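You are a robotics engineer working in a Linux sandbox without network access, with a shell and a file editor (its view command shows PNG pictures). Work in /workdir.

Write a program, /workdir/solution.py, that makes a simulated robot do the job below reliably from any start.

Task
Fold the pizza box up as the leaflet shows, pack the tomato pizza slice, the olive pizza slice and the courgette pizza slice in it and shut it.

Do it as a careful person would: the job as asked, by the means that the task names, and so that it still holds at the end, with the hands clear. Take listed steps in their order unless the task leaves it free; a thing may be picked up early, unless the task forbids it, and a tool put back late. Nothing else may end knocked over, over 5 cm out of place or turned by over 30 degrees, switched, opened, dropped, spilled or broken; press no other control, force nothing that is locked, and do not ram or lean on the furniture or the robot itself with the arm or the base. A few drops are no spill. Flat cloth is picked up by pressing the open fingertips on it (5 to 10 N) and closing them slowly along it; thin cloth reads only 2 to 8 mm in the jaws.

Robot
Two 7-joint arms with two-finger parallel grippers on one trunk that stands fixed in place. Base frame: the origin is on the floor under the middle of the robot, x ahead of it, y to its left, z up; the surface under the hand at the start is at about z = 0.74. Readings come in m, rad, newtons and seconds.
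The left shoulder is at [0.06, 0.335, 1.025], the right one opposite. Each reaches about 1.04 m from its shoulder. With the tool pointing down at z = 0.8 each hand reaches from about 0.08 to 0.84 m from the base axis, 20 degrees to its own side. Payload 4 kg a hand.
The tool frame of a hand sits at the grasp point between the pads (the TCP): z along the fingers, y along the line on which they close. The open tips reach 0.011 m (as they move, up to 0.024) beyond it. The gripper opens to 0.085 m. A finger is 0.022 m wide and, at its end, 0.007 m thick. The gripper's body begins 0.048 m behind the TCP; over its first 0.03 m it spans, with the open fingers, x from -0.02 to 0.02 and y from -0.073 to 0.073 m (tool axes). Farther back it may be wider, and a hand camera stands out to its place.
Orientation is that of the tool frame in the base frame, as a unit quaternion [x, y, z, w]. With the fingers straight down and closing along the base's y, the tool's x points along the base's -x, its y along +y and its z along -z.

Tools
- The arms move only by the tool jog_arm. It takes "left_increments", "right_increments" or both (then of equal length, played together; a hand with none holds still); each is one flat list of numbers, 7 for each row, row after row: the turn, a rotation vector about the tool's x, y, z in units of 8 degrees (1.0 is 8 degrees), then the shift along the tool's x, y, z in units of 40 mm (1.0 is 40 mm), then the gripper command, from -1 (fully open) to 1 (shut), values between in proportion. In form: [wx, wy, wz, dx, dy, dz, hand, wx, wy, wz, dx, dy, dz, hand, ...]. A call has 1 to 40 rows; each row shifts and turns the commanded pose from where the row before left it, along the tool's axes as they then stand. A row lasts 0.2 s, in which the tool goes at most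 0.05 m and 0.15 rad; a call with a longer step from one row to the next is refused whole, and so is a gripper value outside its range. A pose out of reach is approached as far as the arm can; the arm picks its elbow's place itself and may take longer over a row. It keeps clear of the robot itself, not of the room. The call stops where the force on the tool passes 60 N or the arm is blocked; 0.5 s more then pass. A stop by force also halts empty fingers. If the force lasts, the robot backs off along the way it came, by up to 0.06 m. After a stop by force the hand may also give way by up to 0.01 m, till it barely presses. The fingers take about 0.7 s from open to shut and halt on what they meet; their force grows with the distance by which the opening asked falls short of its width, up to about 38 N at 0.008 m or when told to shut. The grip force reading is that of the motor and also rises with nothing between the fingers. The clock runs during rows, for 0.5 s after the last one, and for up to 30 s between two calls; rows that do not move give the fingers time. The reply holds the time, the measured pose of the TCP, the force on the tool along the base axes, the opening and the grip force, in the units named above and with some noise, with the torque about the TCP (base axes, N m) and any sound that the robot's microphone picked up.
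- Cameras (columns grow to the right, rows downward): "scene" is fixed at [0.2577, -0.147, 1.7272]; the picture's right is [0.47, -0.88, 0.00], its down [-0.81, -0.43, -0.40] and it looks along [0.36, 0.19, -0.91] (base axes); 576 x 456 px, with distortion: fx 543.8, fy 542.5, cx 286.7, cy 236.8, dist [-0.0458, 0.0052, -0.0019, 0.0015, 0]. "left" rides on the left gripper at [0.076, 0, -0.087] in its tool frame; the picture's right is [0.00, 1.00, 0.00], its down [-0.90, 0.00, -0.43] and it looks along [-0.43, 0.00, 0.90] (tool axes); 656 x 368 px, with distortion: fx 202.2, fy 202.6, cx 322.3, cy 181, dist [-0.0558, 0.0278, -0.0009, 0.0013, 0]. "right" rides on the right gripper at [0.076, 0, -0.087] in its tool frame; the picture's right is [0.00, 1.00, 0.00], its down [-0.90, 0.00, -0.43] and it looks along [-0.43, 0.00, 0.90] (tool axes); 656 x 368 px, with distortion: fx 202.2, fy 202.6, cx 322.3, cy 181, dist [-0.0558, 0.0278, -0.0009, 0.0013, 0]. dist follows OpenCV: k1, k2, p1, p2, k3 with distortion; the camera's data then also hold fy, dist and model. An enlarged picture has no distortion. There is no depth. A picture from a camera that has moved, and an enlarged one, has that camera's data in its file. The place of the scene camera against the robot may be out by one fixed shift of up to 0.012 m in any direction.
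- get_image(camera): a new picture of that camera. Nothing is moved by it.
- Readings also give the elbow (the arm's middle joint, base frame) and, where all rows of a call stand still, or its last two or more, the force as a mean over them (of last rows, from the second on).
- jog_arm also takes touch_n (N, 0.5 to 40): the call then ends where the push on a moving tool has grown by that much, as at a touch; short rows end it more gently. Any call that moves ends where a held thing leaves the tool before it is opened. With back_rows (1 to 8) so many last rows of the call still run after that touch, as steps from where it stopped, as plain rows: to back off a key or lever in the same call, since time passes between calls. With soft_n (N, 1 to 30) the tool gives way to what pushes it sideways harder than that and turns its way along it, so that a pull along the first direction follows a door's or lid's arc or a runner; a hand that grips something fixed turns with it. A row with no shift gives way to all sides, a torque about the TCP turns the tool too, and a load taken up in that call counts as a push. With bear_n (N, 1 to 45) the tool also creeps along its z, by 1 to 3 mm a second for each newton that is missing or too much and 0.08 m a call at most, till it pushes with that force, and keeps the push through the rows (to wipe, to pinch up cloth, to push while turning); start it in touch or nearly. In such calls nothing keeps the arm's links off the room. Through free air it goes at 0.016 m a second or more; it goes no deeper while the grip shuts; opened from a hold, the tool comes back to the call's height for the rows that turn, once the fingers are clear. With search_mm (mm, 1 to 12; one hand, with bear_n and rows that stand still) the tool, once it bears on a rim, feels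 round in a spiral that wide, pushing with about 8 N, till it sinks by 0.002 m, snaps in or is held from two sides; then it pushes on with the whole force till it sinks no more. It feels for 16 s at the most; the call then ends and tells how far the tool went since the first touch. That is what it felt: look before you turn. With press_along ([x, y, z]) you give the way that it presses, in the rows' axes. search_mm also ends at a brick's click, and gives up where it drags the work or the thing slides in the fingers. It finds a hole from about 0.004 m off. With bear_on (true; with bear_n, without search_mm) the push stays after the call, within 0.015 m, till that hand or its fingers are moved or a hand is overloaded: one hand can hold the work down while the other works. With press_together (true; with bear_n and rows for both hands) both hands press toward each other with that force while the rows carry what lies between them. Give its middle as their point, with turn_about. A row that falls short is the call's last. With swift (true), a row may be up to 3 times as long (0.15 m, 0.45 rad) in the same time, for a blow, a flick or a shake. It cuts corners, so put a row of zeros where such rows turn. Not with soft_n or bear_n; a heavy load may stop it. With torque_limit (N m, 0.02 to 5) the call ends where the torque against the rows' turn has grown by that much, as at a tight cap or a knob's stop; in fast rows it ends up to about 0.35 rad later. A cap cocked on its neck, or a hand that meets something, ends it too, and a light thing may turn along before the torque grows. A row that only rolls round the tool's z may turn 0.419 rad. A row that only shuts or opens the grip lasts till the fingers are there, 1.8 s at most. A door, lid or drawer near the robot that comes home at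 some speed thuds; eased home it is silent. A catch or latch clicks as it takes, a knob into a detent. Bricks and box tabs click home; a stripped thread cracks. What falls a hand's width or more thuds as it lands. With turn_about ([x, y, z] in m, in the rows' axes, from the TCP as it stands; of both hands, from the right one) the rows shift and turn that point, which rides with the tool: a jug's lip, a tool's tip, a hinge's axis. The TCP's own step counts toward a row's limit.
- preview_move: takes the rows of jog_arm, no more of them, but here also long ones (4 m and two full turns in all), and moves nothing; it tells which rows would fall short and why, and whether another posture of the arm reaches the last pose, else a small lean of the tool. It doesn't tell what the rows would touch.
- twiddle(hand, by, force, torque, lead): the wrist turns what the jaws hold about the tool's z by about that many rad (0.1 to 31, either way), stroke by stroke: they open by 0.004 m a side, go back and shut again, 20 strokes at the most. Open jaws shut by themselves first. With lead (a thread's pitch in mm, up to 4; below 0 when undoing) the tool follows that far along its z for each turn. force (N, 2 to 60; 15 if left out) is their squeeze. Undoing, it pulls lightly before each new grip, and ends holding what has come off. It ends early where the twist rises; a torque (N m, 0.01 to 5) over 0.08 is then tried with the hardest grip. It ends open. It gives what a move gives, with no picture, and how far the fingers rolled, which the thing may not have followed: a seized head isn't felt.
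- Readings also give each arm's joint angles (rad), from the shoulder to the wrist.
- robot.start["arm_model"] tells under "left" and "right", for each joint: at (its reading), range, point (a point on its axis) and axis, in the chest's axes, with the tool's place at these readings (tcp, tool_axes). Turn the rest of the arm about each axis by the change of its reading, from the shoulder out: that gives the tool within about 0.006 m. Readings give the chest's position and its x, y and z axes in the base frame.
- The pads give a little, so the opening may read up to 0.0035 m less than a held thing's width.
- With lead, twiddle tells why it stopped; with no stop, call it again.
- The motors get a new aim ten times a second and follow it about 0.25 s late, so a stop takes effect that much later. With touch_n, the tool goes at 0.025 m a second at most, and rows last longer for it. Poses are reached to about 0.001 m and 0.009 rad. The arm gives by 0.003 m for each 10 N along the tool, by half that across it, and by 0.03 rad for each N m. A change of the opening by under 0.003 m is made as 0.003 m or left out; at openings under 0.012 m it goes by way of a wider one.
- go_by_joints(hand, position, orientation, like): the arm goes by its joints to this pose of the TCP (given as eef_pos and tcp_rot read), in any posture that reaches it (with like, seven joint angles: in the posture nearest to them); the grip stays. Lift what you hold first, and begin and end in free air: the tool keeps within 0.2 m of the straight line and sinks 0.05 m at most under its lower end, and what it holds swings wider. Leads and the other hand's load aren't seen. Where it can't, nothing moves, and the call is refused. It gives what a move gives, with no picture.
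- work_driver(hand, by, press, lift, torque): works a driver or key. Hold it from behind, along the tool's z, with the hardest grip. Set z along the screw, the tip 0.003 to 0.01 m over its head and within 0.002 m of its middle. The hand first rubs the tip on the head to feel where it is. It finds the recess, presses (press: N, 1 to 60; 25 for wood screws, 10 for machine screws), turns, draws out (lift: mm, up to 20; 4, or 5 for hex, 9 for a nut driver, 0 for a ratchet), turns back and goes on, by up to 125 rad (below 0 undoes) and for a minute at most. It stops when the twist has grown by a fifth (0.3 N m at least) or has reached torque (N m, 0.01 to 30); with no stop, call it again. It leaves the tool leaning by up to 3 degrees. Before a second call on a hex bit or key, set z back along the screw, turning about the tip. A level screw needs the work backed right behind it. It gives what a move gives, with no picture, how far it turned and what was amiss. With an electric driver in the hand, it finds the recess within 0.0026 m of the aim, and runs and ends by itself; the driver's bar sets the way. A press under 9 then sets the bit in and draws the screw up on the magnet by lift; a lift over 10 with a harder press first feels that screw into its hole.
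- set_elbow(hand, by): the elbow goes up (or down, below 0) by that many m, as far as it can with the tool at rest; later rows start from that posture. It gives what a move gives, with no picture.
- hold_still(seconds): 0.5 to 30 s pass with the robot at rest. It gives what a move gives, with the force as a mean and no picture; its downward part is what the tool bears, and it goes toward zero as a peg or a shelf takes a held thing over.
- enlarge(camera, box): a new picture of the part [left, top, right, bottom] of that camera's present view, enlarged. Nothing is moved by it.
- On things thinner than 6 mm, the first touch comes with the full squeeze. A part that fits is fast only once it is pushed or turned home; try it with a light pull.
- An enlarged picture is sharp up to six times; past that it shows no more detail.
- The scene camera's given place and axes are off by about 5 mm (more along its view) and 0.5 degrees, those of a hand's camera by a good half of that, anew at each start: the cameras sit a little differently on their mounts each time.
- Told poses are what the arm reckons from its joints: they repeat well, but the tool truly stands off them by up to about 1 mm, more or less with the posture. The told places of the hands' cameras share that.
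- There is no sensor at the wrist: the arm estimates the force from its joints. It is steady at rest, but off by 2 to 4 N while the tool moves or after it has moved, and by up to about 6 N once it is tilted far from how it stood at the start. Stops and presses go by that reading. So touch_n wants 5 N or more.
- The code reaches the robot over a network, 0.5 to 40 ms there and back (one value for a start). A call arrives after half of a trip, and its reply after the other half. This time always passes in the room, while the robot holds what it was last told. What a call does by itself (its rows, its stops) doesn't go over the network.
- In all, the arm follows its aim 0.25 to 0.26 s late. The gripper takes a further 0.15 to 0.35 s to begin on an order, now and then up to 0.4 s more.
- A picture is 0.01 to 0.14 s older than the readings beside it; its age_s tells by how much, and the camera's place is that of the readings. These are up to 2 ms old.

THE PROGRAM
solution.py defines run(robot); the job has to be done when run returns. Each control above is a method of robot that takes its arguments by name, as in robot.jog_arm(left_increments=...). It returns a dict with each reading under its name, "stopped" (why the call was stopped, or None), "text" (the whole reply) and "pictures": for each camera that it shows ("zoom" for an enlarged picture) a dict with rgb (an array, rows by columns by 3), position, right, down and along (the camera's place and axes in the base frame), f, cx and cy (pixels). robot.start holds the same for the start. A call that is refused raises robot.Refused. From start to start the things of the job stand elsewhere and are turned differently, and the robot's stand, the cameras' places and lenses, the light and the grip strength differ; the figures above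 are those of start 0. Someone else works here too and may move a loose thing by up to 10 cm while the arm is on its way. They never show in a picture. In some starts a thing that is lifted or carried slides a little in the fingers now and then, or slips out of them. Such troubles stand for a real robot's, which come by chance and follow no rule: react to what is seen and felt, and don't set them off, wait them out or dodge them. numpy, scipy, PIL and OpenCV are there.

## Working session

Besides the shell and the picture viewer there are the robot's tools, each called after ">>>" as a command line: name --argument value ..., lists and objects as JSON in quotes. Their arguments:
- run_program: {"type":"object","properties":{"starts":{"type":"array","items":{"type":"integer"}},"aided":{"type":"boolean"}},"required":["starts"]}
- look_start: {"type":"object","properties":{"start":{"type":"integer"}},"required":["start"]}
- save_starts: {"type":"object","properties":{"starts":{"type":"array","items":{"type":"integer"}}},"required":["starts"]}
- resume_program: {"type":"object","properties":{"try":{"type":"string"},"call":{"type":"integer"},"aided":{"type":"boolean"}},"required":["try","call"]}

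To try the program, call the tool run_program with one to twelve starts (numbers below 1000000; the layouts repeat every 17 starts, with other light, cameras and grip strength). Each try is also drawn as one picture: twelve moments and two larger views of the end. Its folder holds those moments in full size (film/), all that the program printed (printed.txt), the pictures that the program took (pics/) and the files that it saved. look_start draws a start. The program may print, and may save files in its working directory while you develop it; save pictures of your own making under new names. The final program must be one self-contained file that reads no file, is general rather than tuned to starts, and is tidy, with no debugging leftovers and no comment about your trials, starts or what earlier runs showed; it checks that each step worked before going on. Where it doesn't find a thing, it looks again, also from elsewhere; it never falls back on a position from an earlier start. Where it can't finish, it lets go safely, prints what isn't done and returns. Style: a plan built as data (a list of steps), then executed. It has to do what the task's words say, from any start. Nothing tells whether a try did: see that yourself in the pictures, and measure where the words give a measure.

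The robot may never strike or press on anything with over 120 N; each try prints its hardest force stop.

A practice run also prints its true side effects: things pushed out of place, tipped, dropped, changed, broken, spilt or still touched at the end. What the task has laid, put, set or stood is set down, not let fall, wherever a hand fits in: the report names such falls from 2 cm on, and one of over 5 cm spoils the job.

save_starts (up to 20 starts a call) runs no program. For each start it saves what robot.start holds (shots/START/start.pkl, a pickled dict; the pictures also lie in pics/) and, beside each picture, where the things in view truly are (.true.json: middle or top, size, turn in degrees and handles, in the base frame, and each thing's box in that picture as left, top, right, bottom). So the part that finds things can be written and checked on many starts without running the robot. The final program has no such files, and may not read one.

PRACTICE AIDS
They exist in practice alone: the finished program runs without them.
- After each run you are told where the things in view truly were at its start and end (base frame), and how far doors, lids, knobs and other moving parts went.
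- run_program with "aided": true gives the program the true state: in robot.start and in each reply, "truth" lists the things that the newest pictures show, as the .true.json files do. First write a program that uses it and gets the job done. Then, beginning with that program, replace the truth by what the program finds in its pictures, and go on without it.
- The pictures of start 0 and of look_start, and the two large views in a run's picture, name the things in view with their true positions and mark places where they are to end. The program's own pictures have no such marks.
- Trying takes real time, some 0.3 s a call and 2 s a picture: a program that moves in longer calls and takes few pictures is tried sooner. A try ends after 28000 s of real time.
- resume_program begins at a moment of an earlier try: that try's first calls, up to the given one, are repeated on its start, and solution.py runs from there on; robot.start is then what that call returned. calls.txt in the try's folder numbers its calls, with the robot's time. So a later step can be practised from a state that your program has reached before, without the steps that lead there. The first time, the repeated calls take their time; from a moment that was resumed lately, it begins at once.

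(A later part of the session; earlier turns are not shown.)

```bash
cd /workdir; cat src/a_geom.py src/b_rig.py
```

```text
"""Folds a pizza box from its flat blank, packs three pizza slices in it and shuts it.

Lengths are in mm and angles in degrees, except joint angles. The box frame has its origin on the
table under the middle of the box's base, with y toward the lid, x across the box (from its near
side to its far side, as the robot sees it) and z up.
"""
from typing import Callable, NamedTuple

import cv2
import numpy as np
from scipy.spatial.transform import Rotation

X, Y, Z = np.eye(3)
TABLE = 740.0
HANDS = ('left', 'right')


class Halt(Exception):
    """The present step cannot go on as planned."""


# ---------------------------------------------------------------- geometry

def turn(axis, angle):
    return cv2.Rodrigues(np.radians(angle) * np.asarray(axis, float))[0]


def sincos(angle):
    return np.sin(np.radians(angle)), np.cos(np.radians(angle))


def wrapped(angle, period=360):
    return (angle + period / 2) % period - period / 2


def arc(first, last, step):
    """Evenly spaced values from first to last, at most a step apart."""
    return np.linspace(first, last, int(np.ceil(abs(last - first) / step)) + 1)


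# ---------------------------------------------------------------- the box

CARD = 3.0
SIDES = {'near': -1, 'far': 1}
ENDS = {'front': -1, 'back': 1}


class Panel(NamedTuple):
    """A piece of the flat blank. It folds about a crease through `hinge`, square to `out`."""
    parent: str
    hinge: tuple
    out: tuple
    outline: list


def mirrored(half):
    return half + [(-x, y) for x, y in reversed(half)]


def cut_blank():
    panels = {
        'base': Panel('', (0, 0), (0, 1), mirrored([(91.5, -81.5), (91.5, 81.5)])),
        'front wall': Panel('base', (0, -81.5), (0, -1), mirrored([(93, -132.6), (93, -81.5)])),
        'wall top': Panel('front wall', (0, -132.6), (0, -1), mirrored([(89, -139.3), (89, -132.6)])),
        'inner wall': Panel('wall top', (0, -139.3), (0, -1), mirrored([(86, -188), (89, -139.3)])),
        'back wall': Panel('base', (0, 81.5), (0, 1), mirrored([(92.5, 81.5), (92.5, 132.6)])),
        'lid': Panel('back wall', (0, 132.6), (0, 1), mirrored([(88, 132.6), (88, 285.5)])),
        'flap': Panel('lid', (0, 285.5), (0, 1), mirrored([(83, 285.5), (71, 329.5)])),
    }
    wall = [(91.5, -79), (143, -79), (143, 79), (91.5, 79)]
    ear = [(94.5, 78.2), (141, 78.2), (141, 117), (131, 137.5), (94.5, 137.5)]
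    wing = [(87, 138.9), (97, 141.3), (106.3, 146.6), (118, 161.3), (130.5, 185.6), (130.2, 263.3), (87, 280)]
    for side, sx in SIDES.items():
        panels[f'{side} side'] = Panel('base', (sx * 91.5, 0), (sx, 0), [(sx * x, y) for x, y in wall])
        panels[f'{side} wing'] = Panel('lid', (sx * 87, 0), (sx, 0), [(sx * x, y) for x, y in wing])
        for end, sy in ENDS.items():
            panels[f'{side} {end} ear'] = Panel(f'{side} side', (0, sy * 78.2), (0, sy),
                                                [(sx * x, sy * y) for x, y in ear])
    return panels


PANELS = cut_blank()


class Box:
    """What is known of the box: where it lies and how far each panel is folded."""

    def __init__(self):
        self.origin = np.array([0, 0, TABLE])
        self.yaw = 0.0
        self.angle = dict.fromkeys(PANELS, 0.0)

    @property
    def axes(self):
        return turn(Z, self.yaw)

    def to_world(self, points):
        return np.asarray(points, float) @ self.axes.T + self.origin

    def from_world(self, points):
        return (np.asarray(points, float) - self.origin) @ self.axes


# ---------------------------------------------------------------- the hands

FULL_GAP = 85.0
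PAD_HALF_WIDTH = 11.0
TIP_THICKNESS = 7.0
SHUT_FINGERS = np.array([(sx * PAD_HALF_WIDTH, sy * np.interp(up, [0, 10, 30, 50], [7, 13, 14, 30]), -up)
                         for up in range(0, 51, 2) for sx in (1, -1) for sy in (1, -1)])


class Pose(NamedTuple):
    """A place of the TCP, the tool's axes and the gripper's opening."""
    tcp: np.ndarray
    rot: np.ndarray
    gap: float = 0.0

    def moved(self, shift):
        return self._replace(tcp=self.tcp + shift)

    def raised(self, height):
        return self.moved(Z * height)

    def backed(self, distance):
        return self.moved(-self.rot[:, 2] * distance)

    def opened(self, gap):
        return self._replace(gap=gap)

    @property
    def tip(self):
        return self.tcp + self.rot[:, 2] * finger_length(self.gap)


def tool(spin, lean_x=0, lean_y=0):
    """Fingers down, spun about z and then leaned. At spin 0 the camera is on the -x side."""
    return turn(X, lean_x) @ turn(Y, lean_y) @ turn(Z, spin) @ np.diag([-1.0, 1.0, -1.0])


def finger_length(gap):
    """How far the fingertips stand out beyond the TCP; the fingers swing on a linkage."""
    return np.sqrt(57.5 ** 2 - (gap / 2 - 5.7) ** 2) - 33


def tip_at(point, rot, gap=0.0):
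    """The pose with the middle of the fingertips at a point."""
    return Pose(np.asarray(point, float) - rot[:, 2] * finger_length(gap), rot, gap)


def to_edge(rot, way):
    """From the middle of the fingertips to the one of their two narrow edges that faces a way."""
    return rot[:, 0] * PAD_HALF_WIDTH * np.sign(rot[:, 0] @ way)


def edge_at(point, rot, way, gap=0.0):
    """The pose with the fingertips' narrow edge that faces a way at a point."""
    return tip_at(np.asarray(point, float) - to_edge(rot, way), rot, gap)


def pad_at(point, rot, way, gap):
    """The pose with the pad's tip of the finger that lies toward a way at a point."""
    return tip_at(np.asarray(point, float) - rot[:, 1] * gap / 2 * np.sign(rot[:, 1] @ way), rot, gap)


def resting_on(point, rot):
    """The pose in which the shut fingertips just touch a level surface, centred over a point of it."""
    return tip_at(np.asarray(point, float) - Z * (SHUT_FINGERS @ rot[2]).min(), rot)


# ---------------------------------------------------------------- moving the arms

class Arm:
    """Kinematics and stiffness of one arm, in the base frame."""

    JOINT_GIVE = np.diag([1.12, 1.1, 0.88, 1.07, 4.1, 3.1, 3.1])  # mrad for each N m
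    WRIST_GIVE = 0.29  # mm for each N along the tool
    SWIVELS = (-1.3, -1.0, -0.75, -0.5, -0.25, 0.0)
    FREE_JOINTS = [0, 1, 3, 4, 5, 6]

    def __init__(self, start, hand):
        model = start['arm_model'][hand]
        chest, place = np.array(start['chest axes']).T, np.array(start['chest position'])
        self.home = np.array(model['at'])
        self.low, self.high = np.array(model['range']).T
        self.points = (np.array(model['point']) @ chest.T + place) * 1000
        self.axes = np.array(model['axis']) @ chest.T
        self.axes /= np.linalg.norm(self.axes, axis=1, keepdims=True)
        self.tcp = (chest @ model['tcp'] + place) * 1000
        self.rot = chest @ np.array(model['tool_axes']).T
        self.shoulder = self.points[1]

    def forward(self, joints):
        """The TCP, the tool's axes, and a point and the direction of each joint's axis."""
        rot, shift, points, axes = np.eye(3), np.zeros(3), [], []
        for point, axis, change in zip(self.points, self.axes, np.degrees(joints - self.home)):
            points.append(rot @ point + shift)
            axes.append(rot @ axis)
            rot = rot @ turn(axis, change)
            shift = points[-1] - rot @ point
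        return rot @ self.tcp + shift, rot @ self.rot, np.array(points), np.array(axes)

    def inverse(self, joints, pose):
        """Joint angles for a pose, found from the given ones with the elbow's swivel kept; or None."""
        joints = joints.copy()
        for _ in range(25):
            tcp, rot, points, axes = self.forward(joints)
            error = np.r_[pose.tcp - tcp, 300 * cv2.Rodrigues(pose.rot @ rot.T)[0].ravel()]
            if np.linalg.norm(error) < 0.5:
                return joints
            jac = np.vstack([np.cross(axes, tcp - points).T, 300 * axes.T])[:, self.FREE_JOINTS]
            change = np.linalg.solve(jac.T @ jac + 60 * np.eye(6), jac.T @ error)
            joints[self.FREE_JOINTS] += change * min(1, 0.4 / np.abs(change).max())
        return None

    def follow(self, swivel, poses):
        """The joint angles at a run of poses, with the elbow up and the wrist not flipped; or None."""
        joints = self.home.copy()
        joints[2] = swivel
        _, rot, _, axes = self.forward(joints)
        spin = rot.T @ poses[0].rot
        joints[6] += np.arctan2(spin[1, 0] - spin[0, 1], spin[0, 0] + spin[1, 1]) * (axes[6] @ rot[:, 2])
        path = []
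        for pose in poses:
            joints = self.inverse(joints, pose)
            if joints is None:
                return None
            if not path:
                joints[6] = wrapped(joints[6], 2 * np.pi)
            path.append(joints)

    def posture(self, poses):
        """How much joint travel the best posture leaves at all the poses, and that posture at the first."""
        best = (-np.inf, None)
        for swivel in self.SWIVELS:
            path = self.follow(swivel, poses)
            if path is not None:
                room = min((path - self.low).min(), (self.high - path).min(), path[:, 5].min(), 0.5)
                score = room - 0.1 * abs(swivel + 0.6)
                if score > best[0]:
                    best = (score, path[0])
        return best

    def give(self, joints):
        """The matrix that turns a force on the fingertips (N) into the shift of the TCP."""
        tcp, rot, points, axes = self.forward(joints)
        at_tcp = np.cross(axes, tcp - points).T / 1000
        at_tip = np.cross(axes, tcp + rot[:, 2] * finger_length(0) - points).T / 1000
        return at_tcp @ self.JOINT_GIVE @ at_tip.T + self.WRIST_GIVE * np.outer(rot[:, 2], rot[:, 2])


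class Hold(NamedTuple):
    """A hand that pins the box down: the spot (box frame), and its aim and give (base frame)."""
    hand: str
    spot: tuple
    aim: Pose
    give: np.ndarray


class Rig:
    """Moves the hands through poses that are given in the box frame."""

    MOST_GIVE = 28.0  # a hand that lags its aim by much more counts as blocked

    def __init__(self, robot, box):
        self.robot, self.box, self.reading = robot, box, robot.start
        self.arms = {hand: Arm(robot.start, hand) for hand in HANDS}
        self.aim = {hand: self.sensed(hand) for hand in HANDS}
        self.hold = None
        self.clicks = 0

    def to_world(self, pose):
        return Pose(self.box.to_world(pose.tcp), self.box.axes @ pose.rot, pose.gap)

    def from_world(self, pose):
        return Pose(self.box.from_world(pose.tcp), self.box.axes.T @ pose.rot, pose.gap)

    def sensed(self, hand):
        """The measured pose in the base frame."""
        return Pose(np.array(self.reading[f'{hand}_eef_pos']) * 1000,
                    Rotation.from_quat(self.reading[f'{hand}_tcp_rot']).as_matrix(),
                    float(np.clip(self.reading[f'{hand}_opening'] * 1000, 0, FULL_GAP)))

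    def pose(self, hand):
        return self.from_world(self.sensed(hand))

    def aimed(self, hand):
        return self.from_world(self.aim[hand])

    def lag(self, hand):
        """How far the hand is pushed off its aim."""
        return self.pose(hand).tcp - self.aimed(hand).tcp

    def squeeze(self, hand):
        return self.reading[f'{hand}_finger_force']

    def give(self, hand):
        give = self.arms[hand].give(np.array(self.reading[f'{hand}_joint angles']))
        return self.box.axes.T @ give @ self.box.axes

    def lean_for(self, hand, point):
        """The lean toward its shoulder that a hand needs to reach a point with some travel to spare."""
        distance = np.linalg.norm((self.box.to_world(point) - self.arms[hand].shoulder)[:2])
        return float(np.degrees(np.arcsin(np.clip((distance - 700) / 324, 0, 0.5))))

    def call(self, control, **arguments):
        try:
            self.reading = getattr(self.robot, control)(**arguments)
        except self.robot.Refused as refusal:
            self.resync()
            raise Halt(f'{control} was refused: {refusal}') from None
        self.clicks += str(self.reading.get('heard')).count('click')
        if self.reading['stopped']:
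            self.resync()
            raise Halt(f'the arm stopped: {self.reading["stopped"]}')

    def resync(self):
        """After a stop, the robot aims at where its hands are."""
        self.aim = {hand: self.sensed(hand).opened(self.aim[hand].gap) for hand in HANDS}
        self.hold = None

    def offset(self, hand, pose):
        """The shift (base frame) and the turn (tool frame, rad) from a hand's aim to a pose."""
        aim = self.aim[hand]
        return pose.tcp - aim.tcp, Rotation.from_matrix(aim.rot.T @ pose.rot).as_rotvec()

    def rows(self, hand, pose, count):
        shift, spin = (part / count for part in self.offset(hand, pose))
        rot, rows = self.aim[hand].rot, []
        for _ in range(count):
            rows.append([*np.degrees(spin) / 8, *rot.T @ shift / 40, 1 - 2 * pose.gap / FULL_GAP])
            rot = rot @ cv2.Rodrigues(spin)[0]
        self.aim[hand] = pose
        return rows

    def play(self, ways, step=35, swing=0.14, brace=None):
        """Moves each hand through its list of poses, in step with the other.

        A row goes at most `step` and turns at most `swing` (rad). With `brace`, the holding hand
        gets ready, as the move goes on, to bear that sideways force without creeping.
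        """
        rows = {hand: [] for hand in ways}
        for index in range(max(map(len, ways.values()))):
            poses = {hand: self.to_world(way[min(index, len(way) - 1)]) for hand, way in ways.items()}
            sizes = [np.linalg.norm(self.offset(hand, pose), axis=1) / (step, swing) for hand, pose in poses.items()]
            count = max(1, int(np.ceil(np.max(sizes))))
            for hand, pose in poses.items():
                rows[hand] += self.rows(hand, pose, count)
        total = len(next(iter(rows.values())))
        if brace is not None:
            hand, _, aim, give = self.hold
            rows[hand] = self.rows(hand, aim.moved(-give @ self.box.axes @ brace), total)
        for way in rows.values():
            way.append([0] * 6 + way[-1][6:])
        for first in range(0, total + 1, 40):
            self.call('jog_arm', **{f'{hand}_increments': [float(x) for row in way[first:first + 40] for x in row]
                                    for hand, way in rows.items()})
        for hand in ways:
            if np.linalg.norm(self.lag(hand)) > 8 and np.linalg.norm(self.reading[f'{hand}_ft_force']) < 4:
                self.aim[hand] = self.sensed(hand).opened(self.aim[hand].gap)
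                raise Halt(f'the {hand} arm fell short')

    def move(self, hand, *poses, **options):
        self.play({hand: poses}, **options)

    def grip(self, hand, gap):
        self.move(hand, self.aimed(hand).opened(gap))

    def wait(self, seconds):
        self.call('hold_still', seconds=seconds)

    def posture(self, hand, poses):
        return self.arms[hand].posture([self.to_world(pose) for pose in poses])

    def approach(self, hand, pose, *later):
        """Goes through free air to a pose, in a posture that also suits the later poses."""
        _, joints = self.posture(hand, (pose, *later))
        if joints is None:
            raise Halt(f'the work is out of the {hand} arm\'s reach')
        goal = self.to_world(pose)
        self.call('go_by_joints', hand=hand, position=list(goal.tcp / 1000),
                  orientation=list(Rotation.from_matrix(goal.rot).as_quat()), like=list(joints))
        self.aim[hand] = goal.opened(self.aim[hand].gap)
        if abs(self.aim[hand].gap - pose.gap) > 1:
            self.grip(hand, pose.gap)

    def pressed(self, hand, pose, force):
        """The aim at which a hand that touches at a pose presses straight down with a force."""
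        sink = self.give(hand)[:, 2]
        return pose.moved(-sink * min(force, self.MOST_GIVE / np.linalg.norm(sink)))

    def pin(self, hand, spot, rot, force):
        """Pins the box down at a spot, from a pose above it."""
        touch = resting_on(spot, rot)
        self.move(hand, touch.raised(12), touch.raised(1))
        self.move(hand, self.pressed(hand, touch, force), step=6)
        give = self.box.axes @ self.give(hand) @ self.box.axes.T
        self.hold = Hold(hand, spot, self.aim[hand], give)

    def lift_off(self, hand, height):
        """Eases a pressing hand's force off where it stands, then lifts it."""
        rest = self.aimed(hand)._replace(tcp=self.pose(hand).tcp)
        self.move(hand, rest.raised(4), step=8)
        self.move(hand, rest.raised(height))
        if self.hold and self.hold.hand == hand:
            self.hold = None

    def let_go(self):
        """Draws both hands back along their fingers and up, clear of everything on the table."""
        for hand in HANDS:
            for _ in range(2):
                pose = self.pose(hand)._replace(gap=self.aim[hand].gap)
                if pose.tip[2] >= 95:
                    break
                try:
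                    if self.squeeze(hand) > 1 and self.sensed(hand).gap > 3:
                        pose = pose.opened(min(self.sensed(hand).gap + 14, FULL_GAP))
                        self.move(hand, pose)
                    back = pose.backed(min((110 - pose.tip[2]) / -pose.rot[2, 2], 200))
                    self.move(hand, back, step=20)
                except Halt:
                    continue
        self.hold = None
```

```bash
cd /workdir; cat src/d_steps.py
```

```text
# ---------------------------------------------------------------- ways of handling card

class Job:
    """The robot, what it knows, and how often it has tried the present step."""

    def __init__(self, robot):
        self.box = Box()
        self.rig = Rig(robot, self.box)
        self.eyes = Eyes(robot, self.rig, self.box)
        self.attempt = 0

    def confirm_place(self):
        """Looks again on the way to the box, which someone may have moved."""
        before = self.box.origin.copy()
        self.eyes.look()
        if np.linalg.norm(self.box.origin - before) > 20:
            raise Halt('the box has been moved')


class Crease(NamedTuple):
    """A panel as a hand works on it: a point under its hinge, its way out, its length, the tool's axes."""
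    foot: np.ndarray
    out: np.ndarray
    length: float
    rot: np.ndarray

    def beside(self, reach, height):
        """The fingers' leading edge so far out from the hinge and so high."""
        return edge_at(self.foot + self.out * reach + Z * height, self.rot, -self.out)

    def under(self, angle):
        """The fingers' flank bears the panel's edge at an angle."""
        sin, cos = sincos(angle)
        return self.beside(self.length * cos - 2, max(3, self.length * sin - 16))

    def against(self, angle):
        """The fingers' leading edge lies on the panel's outer face at an angle."""
        sin, cos = sincos(angle)
        radius = self.length - 11
        return self.beside(radius * cos + CARD / 2 * sin, radius * sin + CARD / 2 * (1 - cos))

    def angle_at(self, pose):
        """The inverse of `against`."""
        edge = pose.tip + to_edge(pose.rot, -self.out) - self.foot
        return np.degrees(np.arctan2(edge[2] - CARD / 2, edge @ self.out) + CARD / 2 / (self.length - 11))


def stand_by(job, hand, pose, *later):
    """Takes a hand, off the box if it pins it, to where its work begins."""
    if job.rig.hold and job.rig.hold.hand == hand:
        job.rig.lift_off(hand, 100)
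    job.rig.approach(hand, pose, *later)


def hold_down(job, hand, spot, rot, force):
    hold = job.rig.hold
    if hold and (hold.hand, hold.spot) == (hand, spot):
        return
    touch = resting_on(spot, rot)
    stand_by(job, hand, touch.raised(100), touch)
    job.confirm_place()
    job.rig.pin(hand, spot, rot, force)
    job.confirm_place()


def lift_edge(rig, hand, crease):
    """Raises a flat panel by friction on its edge, so far that its crease keeps it off the table.

    A fingertip cannot get below card that lies flat. So one finger of the open hand raises the edge
    a little, and the hand then rocks over to the other finger, which by now reaches lower.
    """
    out, length, gap = crease.out, crease.length, 30
    across = np.cross(Z, out)

    def stance(reach, height, yaw, roll=0.0):
        rot = turn(out, roll) @ turn(Z, yaw) @ crease.rot
        side = rot[:, 1] * np.sign(rot[:, 1] @ across) * (gap / 2 + TIP_THICKNESS)
        point = crease.foot + out * (reach + abs(side @ out)) + Z * (height - side[2])
        return edge_at(point, rot, -out, gap)

    def pushing(angle, force, yaw=-5.0):
        sin, cos = sincos(angle)
        airborne = min(angle / 3, 1)
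        load = force * (out * cos + Z * sin) + 3 * airborne * (out * sin - Z * cos) + 8 * (1 - airborne) * Z
        return stance(length * cos, length * sin, yaw, 0.7 * min(angle, 8)).moved(-give @ load)

    for force in (11, 14, 17):
        rig.move(hand, stance(length + 8, 70, 5), stance(length + 8, 8, 5))
        give, brace = rig.give(hand), out * (6 - force)
        rig.move(hand, stance(length + 8, -2, 5), pushing(0, force, 5), step=5, brace=brace)
        rig.move(hand, *[pushing(angle, force, 5) for angle in (0, 1, 2, 4, 6, 8)],
                 *[pushing(8, force, yaw) for yaw in (2.5, 0, -2.5, -5)],
                 *[pushing(angle, force) for angle in (10, 12, 14, 16, 18, *range(20, 51, 3))], brace=brace * 0.8)
        lifted = np.linalg.norm(rig.lag(hand)) > 2.5
        rig.move(hand, pushing(37, force / 2), pushing(25, 0), crease.beside(length + 5, 12), step=6, brace=0 * Z)
        if lifted:
            return
    raise Halt('the edge slips off the fingers')


def fold_over(job, hand, name, crease, peak, dwell):
    """Folds a panel past its place, to `peak`, and holds it there, since card springs back."""
    rig, start = job.rig, job.box.angle[name]
    if start < 14:
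        lift_edge(rig, hand, crease)
        start = 20
    else:
        rig.move(hand, crease.beside(crease.length + 6, 70))
    start = min(start, 70)
    aim = peak + 5
    rig.move(hand, crease.under(start).moved(crease.out * 10), *map(crease.under, arc(start, 80, 10)), step=8)
    rig.move(hand, *map(crease.against, arc(80, aim, 12)), step=12)
    short = peak - crease.angle_at(rig.pose(hand))
    if short > 1:
        aim += min(short * 1.2, 10)
        rig.move(hand, crease.against(aim), step=4)
    if dwell:
        rig.wait(dwell)
    rig.move(hand, *map(crease.against, arc(aim, 72, 12)), crease.beside(crease.length + 5, 24), step=12)
    rig.move(hand, crease.beside(crease.length + 5, 100))


def flank_at(point, normal, rot, low, top):
    """The shut fingers, their lowest point at height `low`, touch an upright face that ends at `top`."""
    fingers = SHUT_FINGERS @ rot.T
    height = low - fingers[:, 2].min()
    within = fingers[fingers[:, 2] + height <= top]
    return tip_at(point + Z * height - normal * (within @ normal).min(), rot)


# ---------------------------------------------------------------- the steps

def survey(job):
    """Finds the blank and the free table round it, and learns how the hands' cameras sit."""
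    job.eyes.find_blank()
    job.rig.approach('left', tip_at((-14, 80, 200), tool(180), FULL_GAP))
    job.rig.approach('right', tip_at((0, -170, 200), tool(0), FULL_GAP))
    job.eyes.note_views()
    job.rig.approach('left', tip_at((0, 220, 170), tool(270), FULL_GAP))
    job.rig.approach('right', tip_at((0, -60, 190), tool(270, 20), FULL_GAP))
    job.eyes.note_views()
    job.eyes.calibrate()


def slide_box(job):
    """Presses a fingertip of each hand on the card and slides it to where it is best worked on."""
    rig, box = job.rig, job.box
    touch = {'left': resting_on((0, 255, CARD), tool(270, -5)),
             'right': resting_on((0, -163 if box.angle['front wall'] < 10 else 0, CARD), tool(270, 20))}
    for hand in HANDS:
        stand_by(job, hand, touch[hand].raised(110), touch[hand])
    job.confirm_place()
    origin, yaw = job.eyes.best_place()
    rig.play({hand: [pose.raised(12), pose.raised(1)] for hand, pose in touch.items()})
    press = {hand: rig.pressed(hand, pose, 9) for hand, pose in touch.items()}
    rig.play({hand: [pose] for hand, pose in press.items()}, step=3)

    def carried(pose, part):
        rot = turn(Z, wrapped(yaw - box.yaw) * part)
        return Pose(rot @ pose.tcp + box.from_world(origin) * part, rot @ pose.rot)

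    parts = arc(0, 1, 1 / 14)[1:]
    rig.play({hand: [carried(pose, part) for part in parts] for hand, pose in press.items()}, step=15)
    box.origin, box.yaw = origin, yaw
    rig.play({hand: [pose.raised(8), pose.raised(130)] for hand, pose in touch.items()}, step=20)


BASE_BY_RIGHT = ('right', (0, -25, CARD), tool(270, 45), 22)
BASE_BY_LEFT = ('left', (0, 40, CARD), tool(90, -40), 24)
WALL_BY_RIGHT = ('right', (-91.5, -25, 53), tool(90, 38), 22)
OVER_BACK_WALL = tip_at((15, 130, 150), tool(0))
OVER_FRONT_WALL = tip_at((0, -170, 150), tool(0, 10))
OVER_FLAP = tip_at((10, 340, 150), tool(0))


def fold_side(job, side):
    sx = SIDES[side]
    lean = job.rig.lean_for('left', (sx * 165, 5, 0))
    crease = Crease(np.array([sx * 91.5, 5, 0]), sx * X, 51.5, tool(0, 0, -lean))
    above = crease.beside(45, 110)
    stand_by(job, 'left', OVER_BACK_WALL, crease.beside(60, 0), crease.against(150))
    hold_down(job, *BASE_BY_RIGHT)
    job.rig.move('left', above.moved(Y * 100), above)
    fold_over(job, 'left', f'{side} side', crease, 154 + 5 * job.attempt, 7)
    job.rig.move('left', above.moved(Y * 100), OVER_BACK_WALL)


def take_stations(job, end, *later):
    """One hand pins the base and the other, which is returned with its pose, waits over one end."""
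    hand, station, hold = (('left', OVER_BACK_WALL, BASE_BY_RIGHT) if end == 'back'
                           else ('right', OVER_FRONT_WALL, BASE_BY_LEFT))
    stand_by(job, hand, station, *later)
    hold_down(job, *hold)
    return hand, station


def front_corner_tool(side):
    return tool(0, 12, -22 if side == 'far' else 0)


def fold_ear(job, side, end):
    """Sweeps an ear round until it nearly lies on its side wall; it springs back to square."""
    sx, sy = SIDES[side], ENDS[end]
    rot = tool(0) if end == 'back' else front_corner_tool(side)

    def against(angle, gap=0):
        sin, cos = sincos(angle)
        along, normal = np.array([-sx * sin, sy * cos, 0]), np.array([sx * cos, sy * sin, 0])
        point = np.array([sx * 91.5, sy * 78.2, 0]) + along * np.interp(angle, [100, 150], [36, 46])
        return flank_at(point + normal * (CARD / 2 + gap), normal, rot, np.interp(angle, [100, 150], [28, 12]), 51)

    start = min(job.box.angle[f'{side} {end} ear'] - 20, 60)
    start, peak = (-48 if start < 0 else start), 170 + 4 * job.attempt
    hand, station = take_stations(job, end, against(start, 6), against(peak))
    job.rig.move(hand, against(start, 6).raised(70), against(start, 6))
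    job.rig.move(hand, *map(against, arc(start, 120, 15)), step=12)
    job.rig.move(hand, *map(against, (135, 150, 160, peak)), step=8)
    if job.attempt:
        job.rig.wait(3)
    job.rig.move(hand, *map(against, arc(160, 72, 15)), against(72, 4).raised(20), step=12)
    job.rig.move(hand, against(72, 4).raised(70), station)


def true_side(job, side):
    """Nudges a side wall upright, as its ears push it outward; friction in its crease keeps it there."""
    sx, rot = SIDES[side], front_corner_tool(side)
    facing = sx * (1 if job.box.angle[f'{side} side'] < 90 else -1)
    depth = 2.5 + 1.5 * job.attempt if facing == sx else job.attempt

    def at(clearance):
        point = np.array([sx * 91.5 + facing * (CARD / 2 + clearance), -45, 0])
        return flank_at(point, facing * X, rot, 36, 52)

    hand, station = take_stations(job, 'front', at(15), at(0))
    job.rig.move(hand, at(15).raised(60), at(15))
    job.rig.move(hand, at(-depth), step=5)
    job.rig.move(hand, at(12), at(12).raised(20), step=10)
    job.rig.move(hand, at(12).raised(60), station)


def raise_front(job):
    """Lifts the end of the front strip and pushes the strip upright, which creases the front wall."""
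    rig = job.rig
    inner = Crease(np.array([0, -132.6, 0]), -Y, 55.4, tool(270))
    strip = Crease(np.array([0, -81.5, 0]), -Y, 106.5, tool(270, 0, -15))
    station = inner.beside(70, 130)
    stand_by(job, 'right', station, inner.beside(64, 0), strip.beside(-8, 80))
    hold_down(job, *BASE_BY_LEFT)
    if job.box.angle['inner wall'] + job.box.angle['front wall'] < 10:
        lift_edge(rig, 'right', inner)
    else:
        rig.move('right', inner.beside(64, 20))
    rise = [strip.beside(chord * sincos(angle)[1], max(5, chord * sincos(angle)[0] - 16)) for angle, chord in
            ((8, 104), (14, 102), (20, 101), (30, 100), (40, 99), (50, 98), (60, 97), (70, 96))]
    rig.move('right', strip.beside(112, 5), *rise, strip.beside(15, 80), strip.beside(-8, 80), step=6)
    rig.move('right', strip.beside(60, 70), strip.beside(105, 70), step=8)
    rig.move('right', station)


def lock_front(job):
    """Rolls the inner wall over the ears, and presses its tabs into their slots."""
    rig = job.rig

    def rolling(y, z, lean):
        return edge_at((-30, y, z + 1.8), tool(270, lean, -15), -Y)

    def roll(*path, **options):
        rig.move('right', *[rolling(*point) for point in path], swing=0.05, **options)

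    ridge = resting_on((62, -77, 55), tool(180, 0, 4))
    pinch = tip_at((-30, -78.2, 9), tool(0, 0, -15), 40)
    stand_by(job, 'right', rolling(-200, 100, 20), rolling(-48, 71, 20), rolling(-80, 0, -2), pinch)
    hold_down(job, *BASE_BY_LEFT)
    roll((-195, 55, 20), (-150, 58, 20), (-125, 70, 20), (-95, 82, 20), (-70, 83, 20), (-57, 78, 20),
         (-48, 71, 20), step=8)
    roll((-52, 65, 20), (-53, 58, 20), (-53, 52, 20), (-55, 40, 20), (-58, 32, 20), step=4)
    roll((-63, 26, 10), (-69, 22, 0), (-73, 20, 0), (-79, 16, -2), step=4, brace=-7 * Y)
    roll((-80, 0, -2), (-80, -11, -2), step=4)

    stand_by(job, 'left', ridge.moved((0, 80, 70)), ridge)
    rig.move('left', ridge.raised(35), ridge.raised(10))
    rig.move('left', rig.pressed('left', ridge, 32), step=3)
    roll((-72, 5, 0), (-50, 25, 0), step=6)
    rig.move('right', rolling(-50, 25, 0).backed(70), pinch.backed(90))
    rig.move('right', pinch, step=15)
    rig.grip('right', 0)
    clicks = rig.clicks
    for force in (40, 48, 55):
        rig.move('left', rig.pressed('left', ridge, 12), step=4)
        rig.move('left', rig.pressed('left', ridge.raised(-1), force), step=3)
        if rig.clicks >= clicks + 2:
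            break
    rig.move('left', rig.pressed('left', ridge, 12), step=4)
    rig.grip('right', pinch.gap)
    rig.move('right', pinch.backed(90), OVER_FRONT_WALL)
    rig.lift_off('left', 70)
    rig.move('left', tip_at((0, 100, 160), tool(180)))


def hold_lid(job, side):
    x, heading, lean = (35, -25, 48) if side == 'near' else (-10, -35, 45)
    hold_down(job, 'right', (x, 215, CARD), turn(Z, heading) @ tool(270, lean), 24)


def fold_wing(job, side):
    sx = SIDES[side]
    spin = 0 if side == 'near' else 180
    lean = job.rig.lean_for('left', (sx * 150, 222, 0))
    crease = Crease(np.array([sx * 87, 222, 0]), sx * X, 43.4, tool(spin, 0, -lean))
    above, station = crease.beside(40, 110), tip_at(OVER_FLAP.tip, tool(spin))
    stand_by(job, 'left', station, crease.beside(52, 0), crease.against(150))
    hold_lid(job, side)
    job.rig.move('left', above.moved(Y * 100), above)
    fold_over(job, 'left', f'{side} wing', crease, 157 + 5 * job.attempt, 7)
    job.rig.move('left', above.moved(Y * 100), station)


def fold_flap(job):
    """Folds the flap just past square. Left springy, it grips the front wall and keeps the lid shut."""
    crease = Crease(np.array([-10, 285.5, 0]), Y, 44, tool(270))
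    stand_by(job, 'left', crease.beside(50, 130), crease.beside(52, 0), crease.against(110))
    hold_lid(job, 'far')
    fold_over(job, 'left', 'flap', crease, 106 + 10 * job.attempt, 0)
    job.rig.move('left', crease.beside(50, 150))


def behind_lid(x, y, z, lean):
    return edge_at((x, y, z), tool(270, -lean), -Y)


def on_lid(x, wall, lid, radius):
    """The left fingers touch the lid's outer face, at given angles of the back wall and the lid."""
    sin_wall, cos_wall = sincos(wall)
    sin, cos = sincos(wall + lid)
    return behind_lid(x, 81.5 + 51.1 * cos_wall + radius * cos + CARD / 2 * sin,
                      CARD / 2 + 51.1 * sin_wall + radius * sin - CARD / 2 * cos, np.clip(120 - wall - lid, 15, 55))


BEHIND_LID = behind_lid(-55, 370, 130, 25)


def lift_lid(job):
    """Hooks the lid up by its slanting flap, so that the fingers can get under it."""
    sin, cos = sincos(job.box.angle['flap'])
    reach = 152.9 + (17.5 * cos + CARD / 2) / sin

    def hooked(angle):
        sin, cos = sincos(angle)
        return behind_lid(-55, 132.6 + reach * cos - 19 * sin, CARD / 2 + reach * sin + 19 * cos,
                          np.interp(angle, [0, 10], [42, 55]))

    peak = 55 + 6 * job.attempt
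    stand_by(job, 'left', BEHIND_LID, hooked(0), hooked(peak))
    hold_down(job, *WALL_BY_RIGHT)
    job.rig.move('left', behind_lid(-55, 350, 45, 42), behind_lid(-55, 340, 18, 42), hooked(0).moved((0, 4, -2)),
                 *map(hooked, (2, 4, 6, 8, *arc(10, peak, 5))), step=15)
    job.rig.move('left', *map(hooked, arc(peak, 25, 10)), behind_lid(-55, 335, 80, 55), step=15)
    job.rig.move('left', BEHIND_LID)


def raise_back(job):
    """Pushes the lid close to its hinge, so that the back wall folds up against its ears."""
    rig = job.rig
    stand_by(job, 'left', BEHIND_LID, behind_lid(-55, 270, 24, 48), on_lid(-55, 0, 55, 48), on_lid(-55, 90, 32, 48))
    hold_down(job, *WALL_BY_RIGHT)
    rig.move('left', behind_lid(-55, 340, 60, 45), behind_lid(-55, 325, 24, 48))
    rig.move('left', behind_lid(-55, 270, 24, 48), behind_lid(-55, 262, 45, 55),
             *[on_lid(-55, 0, lid, 135) for lid in (25, 30, 40, 50, 55)], on_lid(-55, 0, 55, 48), step=15)
    rig.move('left', *[on_lid(-55, wall, np.interp(wall, [0, 30], [55, 32]), 48)
                       for wall in (5, 10, 15, *arc(20, 90, 10))], step=12)
    rig.wait(7)
    rig.move('left', *[on_lid(-55, wall, lid, 48) for wall, lid in ((80, 30), (70, 25), (55, 20), (45, 15), (38, 10))],
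             step=12)
    rig.move('left', rig.aimed('left').backed(130), BEHIND_LID)
    stand_by(job, 'right', OVER_BOX)


SLICE_GRIP = 35
SLICE_LEAN = 10
OVER_BOX = tip_at((0, -60, 150), tool(270, SLICE_LEAN), 60)


def pack_slice(job, kind, x):
    """Takes a slice by its upper edges, as the fingers must stay clear of its neighbours, and sets it in."""
    rig, rot = job.rig, tool(270, SLICE_LEAN)

    def holding(point, height, heading=0.0, gap=SLICE_GRIP):
        """The pose that has the slice's underside at a height."""
        return tip_at((*point[:2], height + 11), turn(Z, heading) @ rot, SLICE_GRIP).opened(gap)

    def choose(piece):
        centre, heading = job.box.from_world(piece.centre), wrapped(piece.yaw - job.box.yaw - 90, 180)
        options = [heading, heading - np.sign(heading) * 180]
        scores = [rig.posture('right', [holding(centre, 90, way), holding(centre, 10, way),
                                        holding(centre, 40, way / 2), holding((x, 2), 70)])[0] - abs(way) / 900
                  for way in options]
        return centre, options[int(np.argmax(scores))]

    centre, heading = choose(job.eyes.find_slice(kind))
    for _ in range(4):
        stand_by(job, 'right', holding(centre, 110, heading, 60), holding(centre, 10, heading),
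                 holding(centre, 40, heading / 2), holding((x, 2), 70))
        before = centre
        centre, heading = choose(job.eyes.find_slice(kind))
        if np.linalg.norm(centre - before) < 20:
            break
    floor = centre[2] - SLICE[2] / 2
    rig.move('right', holding(centre, floor + 40, heading, 60))
    rig.move('right', holding(centre, floor, heading, 60), step=15)
    rig.grip('right', 46)
    rig.grip('right', SLICE_GRIP)
    rig.move('right', holding(centre, max(floor, 12) + 28, heading), step=10)
    if rig.squeeze('right') < 1:
        raise Halt(f'the {kind} slice is not in the hand')
    rig.move('right', holding((x, -160), 42), holding((x, -150), 68), holding((x, 2), 68), step=20, swing=0.1)
    rig.move('right', holding((x, 2), 20), holding((x, 2), CARD + 0.5), step=10)
    rig.grip('right', 44)
    rig.move('right', holding((x, 2), 60, gap=44), step=15)
    rig.move('right', OVER_BOX)


def make_room(job):
    """Opens the fingers between the two outer slices, which pushes them apart for the third."""
    between = tip_at((0, 2, 15), tool(270, SLICE_LEAN), 14)
    stand_by(job, 'right', OVER_BOX.opened(between.gap), between)
    job.rig.move('right', between.raised(60))
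    job.rig.move('right', between, step=15)
    job.rig.grip('right', 40)
    job.rig.grip('right', 32)
    job.rig.move('right', between.opened(32).raised(60), OVER_BOX)


def shut_lid(job):
    """The left hand brings the lid down while the right one tucks its flap in behind the front wall."""
    rig, angle = job.rig, job.box.angle

    def backstop(y, z, gap=FULL_GAP):
        return edge_at((0, y, z), tool(90, 35), Y, gap)

    def on_flap(lid, flap, radius=31):
        sin_lid, cos_lid = sincos(90 + lid)
        sin, cos = sincos(90 + lid + flap)
        return edge_at((0, 81.5 + 152.9 * cos_lid + radius * cos + CARD / 2 * sin,
                        52.6 + 152.9 * sin_lid + radius * sin - CARD / 2 * cos),
                       tool(90, np.interp(flap, [45, 100], [30, 15])), Y)

    def astride(lid):
        """One finger of the open hand lies behind the back wall and the other on the lid."""
        sin, cos = sincos(lid)
        lean = np.degrees(np.arccos((2 * cos - 10.6 * sin - CARD / 2) / FULL_GAP)) - lid
        return pad_at((0, 83.5, 42), tool(180, -lean), Y, FULL_GAP)

    def finger_on_lid(rot, gap):
        sin, cos = sincos(64)
        return pad_at((0, 81.5 - 62 * sin + CARD / 2 * cos, 52.6 + 62 * cos + CARD / 2 * sin), rot, -Y, gap)

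    wall, lid = angle['back wall'], angle['lid']
    first = on_lid(0, wall, lid, 25)
    stand_by(job, 'right', backstop(-140, 120), backstop(-83, 25), on_flap(66, 60), on_flap(76, 104))
    stand_by(job, 'left', first.backed(170), first, on_lid(0, 90, 68, 55), astride(65), astride(92))
    job.confirm_place()
    rig.play({'right': [backstop(-105, 25), backstop(-83, 25)], 'left': [first.backed(60), first.backed(12)]}, step=20)
    rig.move('left', *[on_lid(0, wall + (90 - wall) * part, lid + (max(lid, 32) - lid) * part, 25)
                       for part in arc(0, 1, 0.2)],
             *[on_lid(0, 90, next_lid, 55) for next_lid in arc(min(max(lid, 35), 68), 68, 8)], step=12)
    rig.move('left', finger_on_lid(tool(270, -25), 0), finger_on_lid(astride(65).rot, 0))
    rig.move('left', *[finger_on_lid(astride(65).rot, gap) for gap in (*arc(5, FULL_GAP, 5), FULL_GAP, FULL_GAP)])
    rig.move('left', astride(65), step=5)

    rig.move('right', backstop(-150, 30), backstop(-160, 125, 0), on_flap(64, angle['flap'] - 28, 36), step=20)
    rig.move('right', on_flap(64, angle['flap'] - 8), on_flap(65, angle['flap'] + 2),
             *[on_flap(66, flap) for flap in arc(angle['flap'] + 9, 104, 10)], step=6)
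    down = arc(68, 76, 2)
    rig.play({'right': [on_flap(lid, 104) for lid in down], 'left': list(map(astride, down))}, step=12)
    rig.move('left', astride(80), step=3, swing=0.03)
    rig.move('right', on_flap(76, 102).moved((0, -35, 3)), step=5)
    rig.move('left', *map(astride, (84, 88, 91, 93)), step=4, swing=0.03)
    rig.wait(7)
    rig.move('left', astride(92).moved((0, 8, 15)), step=4)
    rig.play({'left': [astride(92).moved((0, 60, 130))], 'right': [backstop(-170, 150, 0)]})


# ---------------------------------------------------------------- the plan

class Step(NamedTuple):
    """An action, the check that it has worked, and a looser check with which the job can still go on."""
    name: str
    action: Callable
    arguments: tuple
    done: Callable
    passable: Callable = None


def folded(panel, low, high=180):
    return lambda job: low <= job.box.angle[panel] <= high


def packed(kind):
    return lambda job: job.eyes.in_box(kind)


def calibrated(job):
    return job.eyes.calibrated


def well_placed(job):
    origin, yaw = job.eyes.best_place()
    return np.linalg.norm(origin - job.box.origin) < 12 and abs(wrapped(yaw - job.box.yaw)) < 3


def lid_clear(job):
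    return job.box.angle['lid'] + job.box.angle['back wall'] >= 11


def lid_shut(job):
    return job.box.angle['lid'] + job.box.angle['back wall'] >= 175


def room_made(job):
    return job.eyes.room_between() >= 60


def always(job):
    return True


PLAN = [
    Step('find the blank', survey, (), calibrated),
    Step('slide the blank within easy reach', slide_box, (), well_placed, always),
    *[Step(f'fold the {side} side up', fold_side, (side,), folded(f'{side} side', 87), folded(f'{side} side', 80))
      for side in SIDES],
    *[Step(f'fold the {side} {end} ear in', fold_ear, (side, end), folded(f'{side} {end} ear', 80),
           folded(f'{side} {end} ear', 65))
      for side, end in (('far', 'back'), ('near', 'back'), ('near', 'front'), ('far', 'front'))],
    *[Step(f'set the {side} side upright', true_side, (side,), folded(f'{side} side', 88, 92), always)
      for side in SIDES],
    Step('fold the front wall up', raise_front, (), folded('front wall', 22)),
    Step('roll the inner wall over and lock it', lock_front, (), folded('front wall', 82)),
    Step('slide the lid within easy reach', slide_box, (), well_placed, always),
    *[Step(f'fold the {side} wing up', fold_wing, (side,), folded(f'{side} wing', 89), folded(f'{side} wing', 82))
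      for side in SIDES],
    Step('fold the flap up', fold_flap, (), folded('flap', 42)),
    Step('lift the lid off the table', lift_lid, (), lid_clear),
    Step('fold the back wall up', raise_back, (), folded('back wall', 28)),
    Step('pack the tomato slice', pack_slice, ('tomato', 46), packed('tomato')),
    Step('pack the olive slice', pack_slice, ('olive', -46), packed('olive')),
    Step('make room for the third slice', make_room, (), room_made, always),
    Step('pack the courgette slice', pack_slice, ('courgette', 0), packed('courgette')),
    Step('shut the lid', shut_lid, (), lid_shut),
]
TRIES = 3
HALTS = 4


def perform(job, step):
    """Acts and looks until the step's check holds. Tells whether the job can go on."""
    job.attempt = halts = 0
    while not step.done(job):
        if job.attempt == TRIES or halts == HALTS:
            return bool(step.passable and step.passable(job))
        try:
            step.action(job, *step.arguments)
            job.attempt += 1
            job.eyes.look()
        except Halt as halt:
            print(f'{step.name}: {halt}')
            halts += 1
            job.rig.let_go()
            job.eyes.look()
    return True


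def run(robot):
    job = Job(robot)
    for index, step in enumerate(PLAN):
        if not perform(job, step):
            print('Not done:', '; '.join(left.name for left in PLAN[index:]))
            break
    job.rig.let_go()
```

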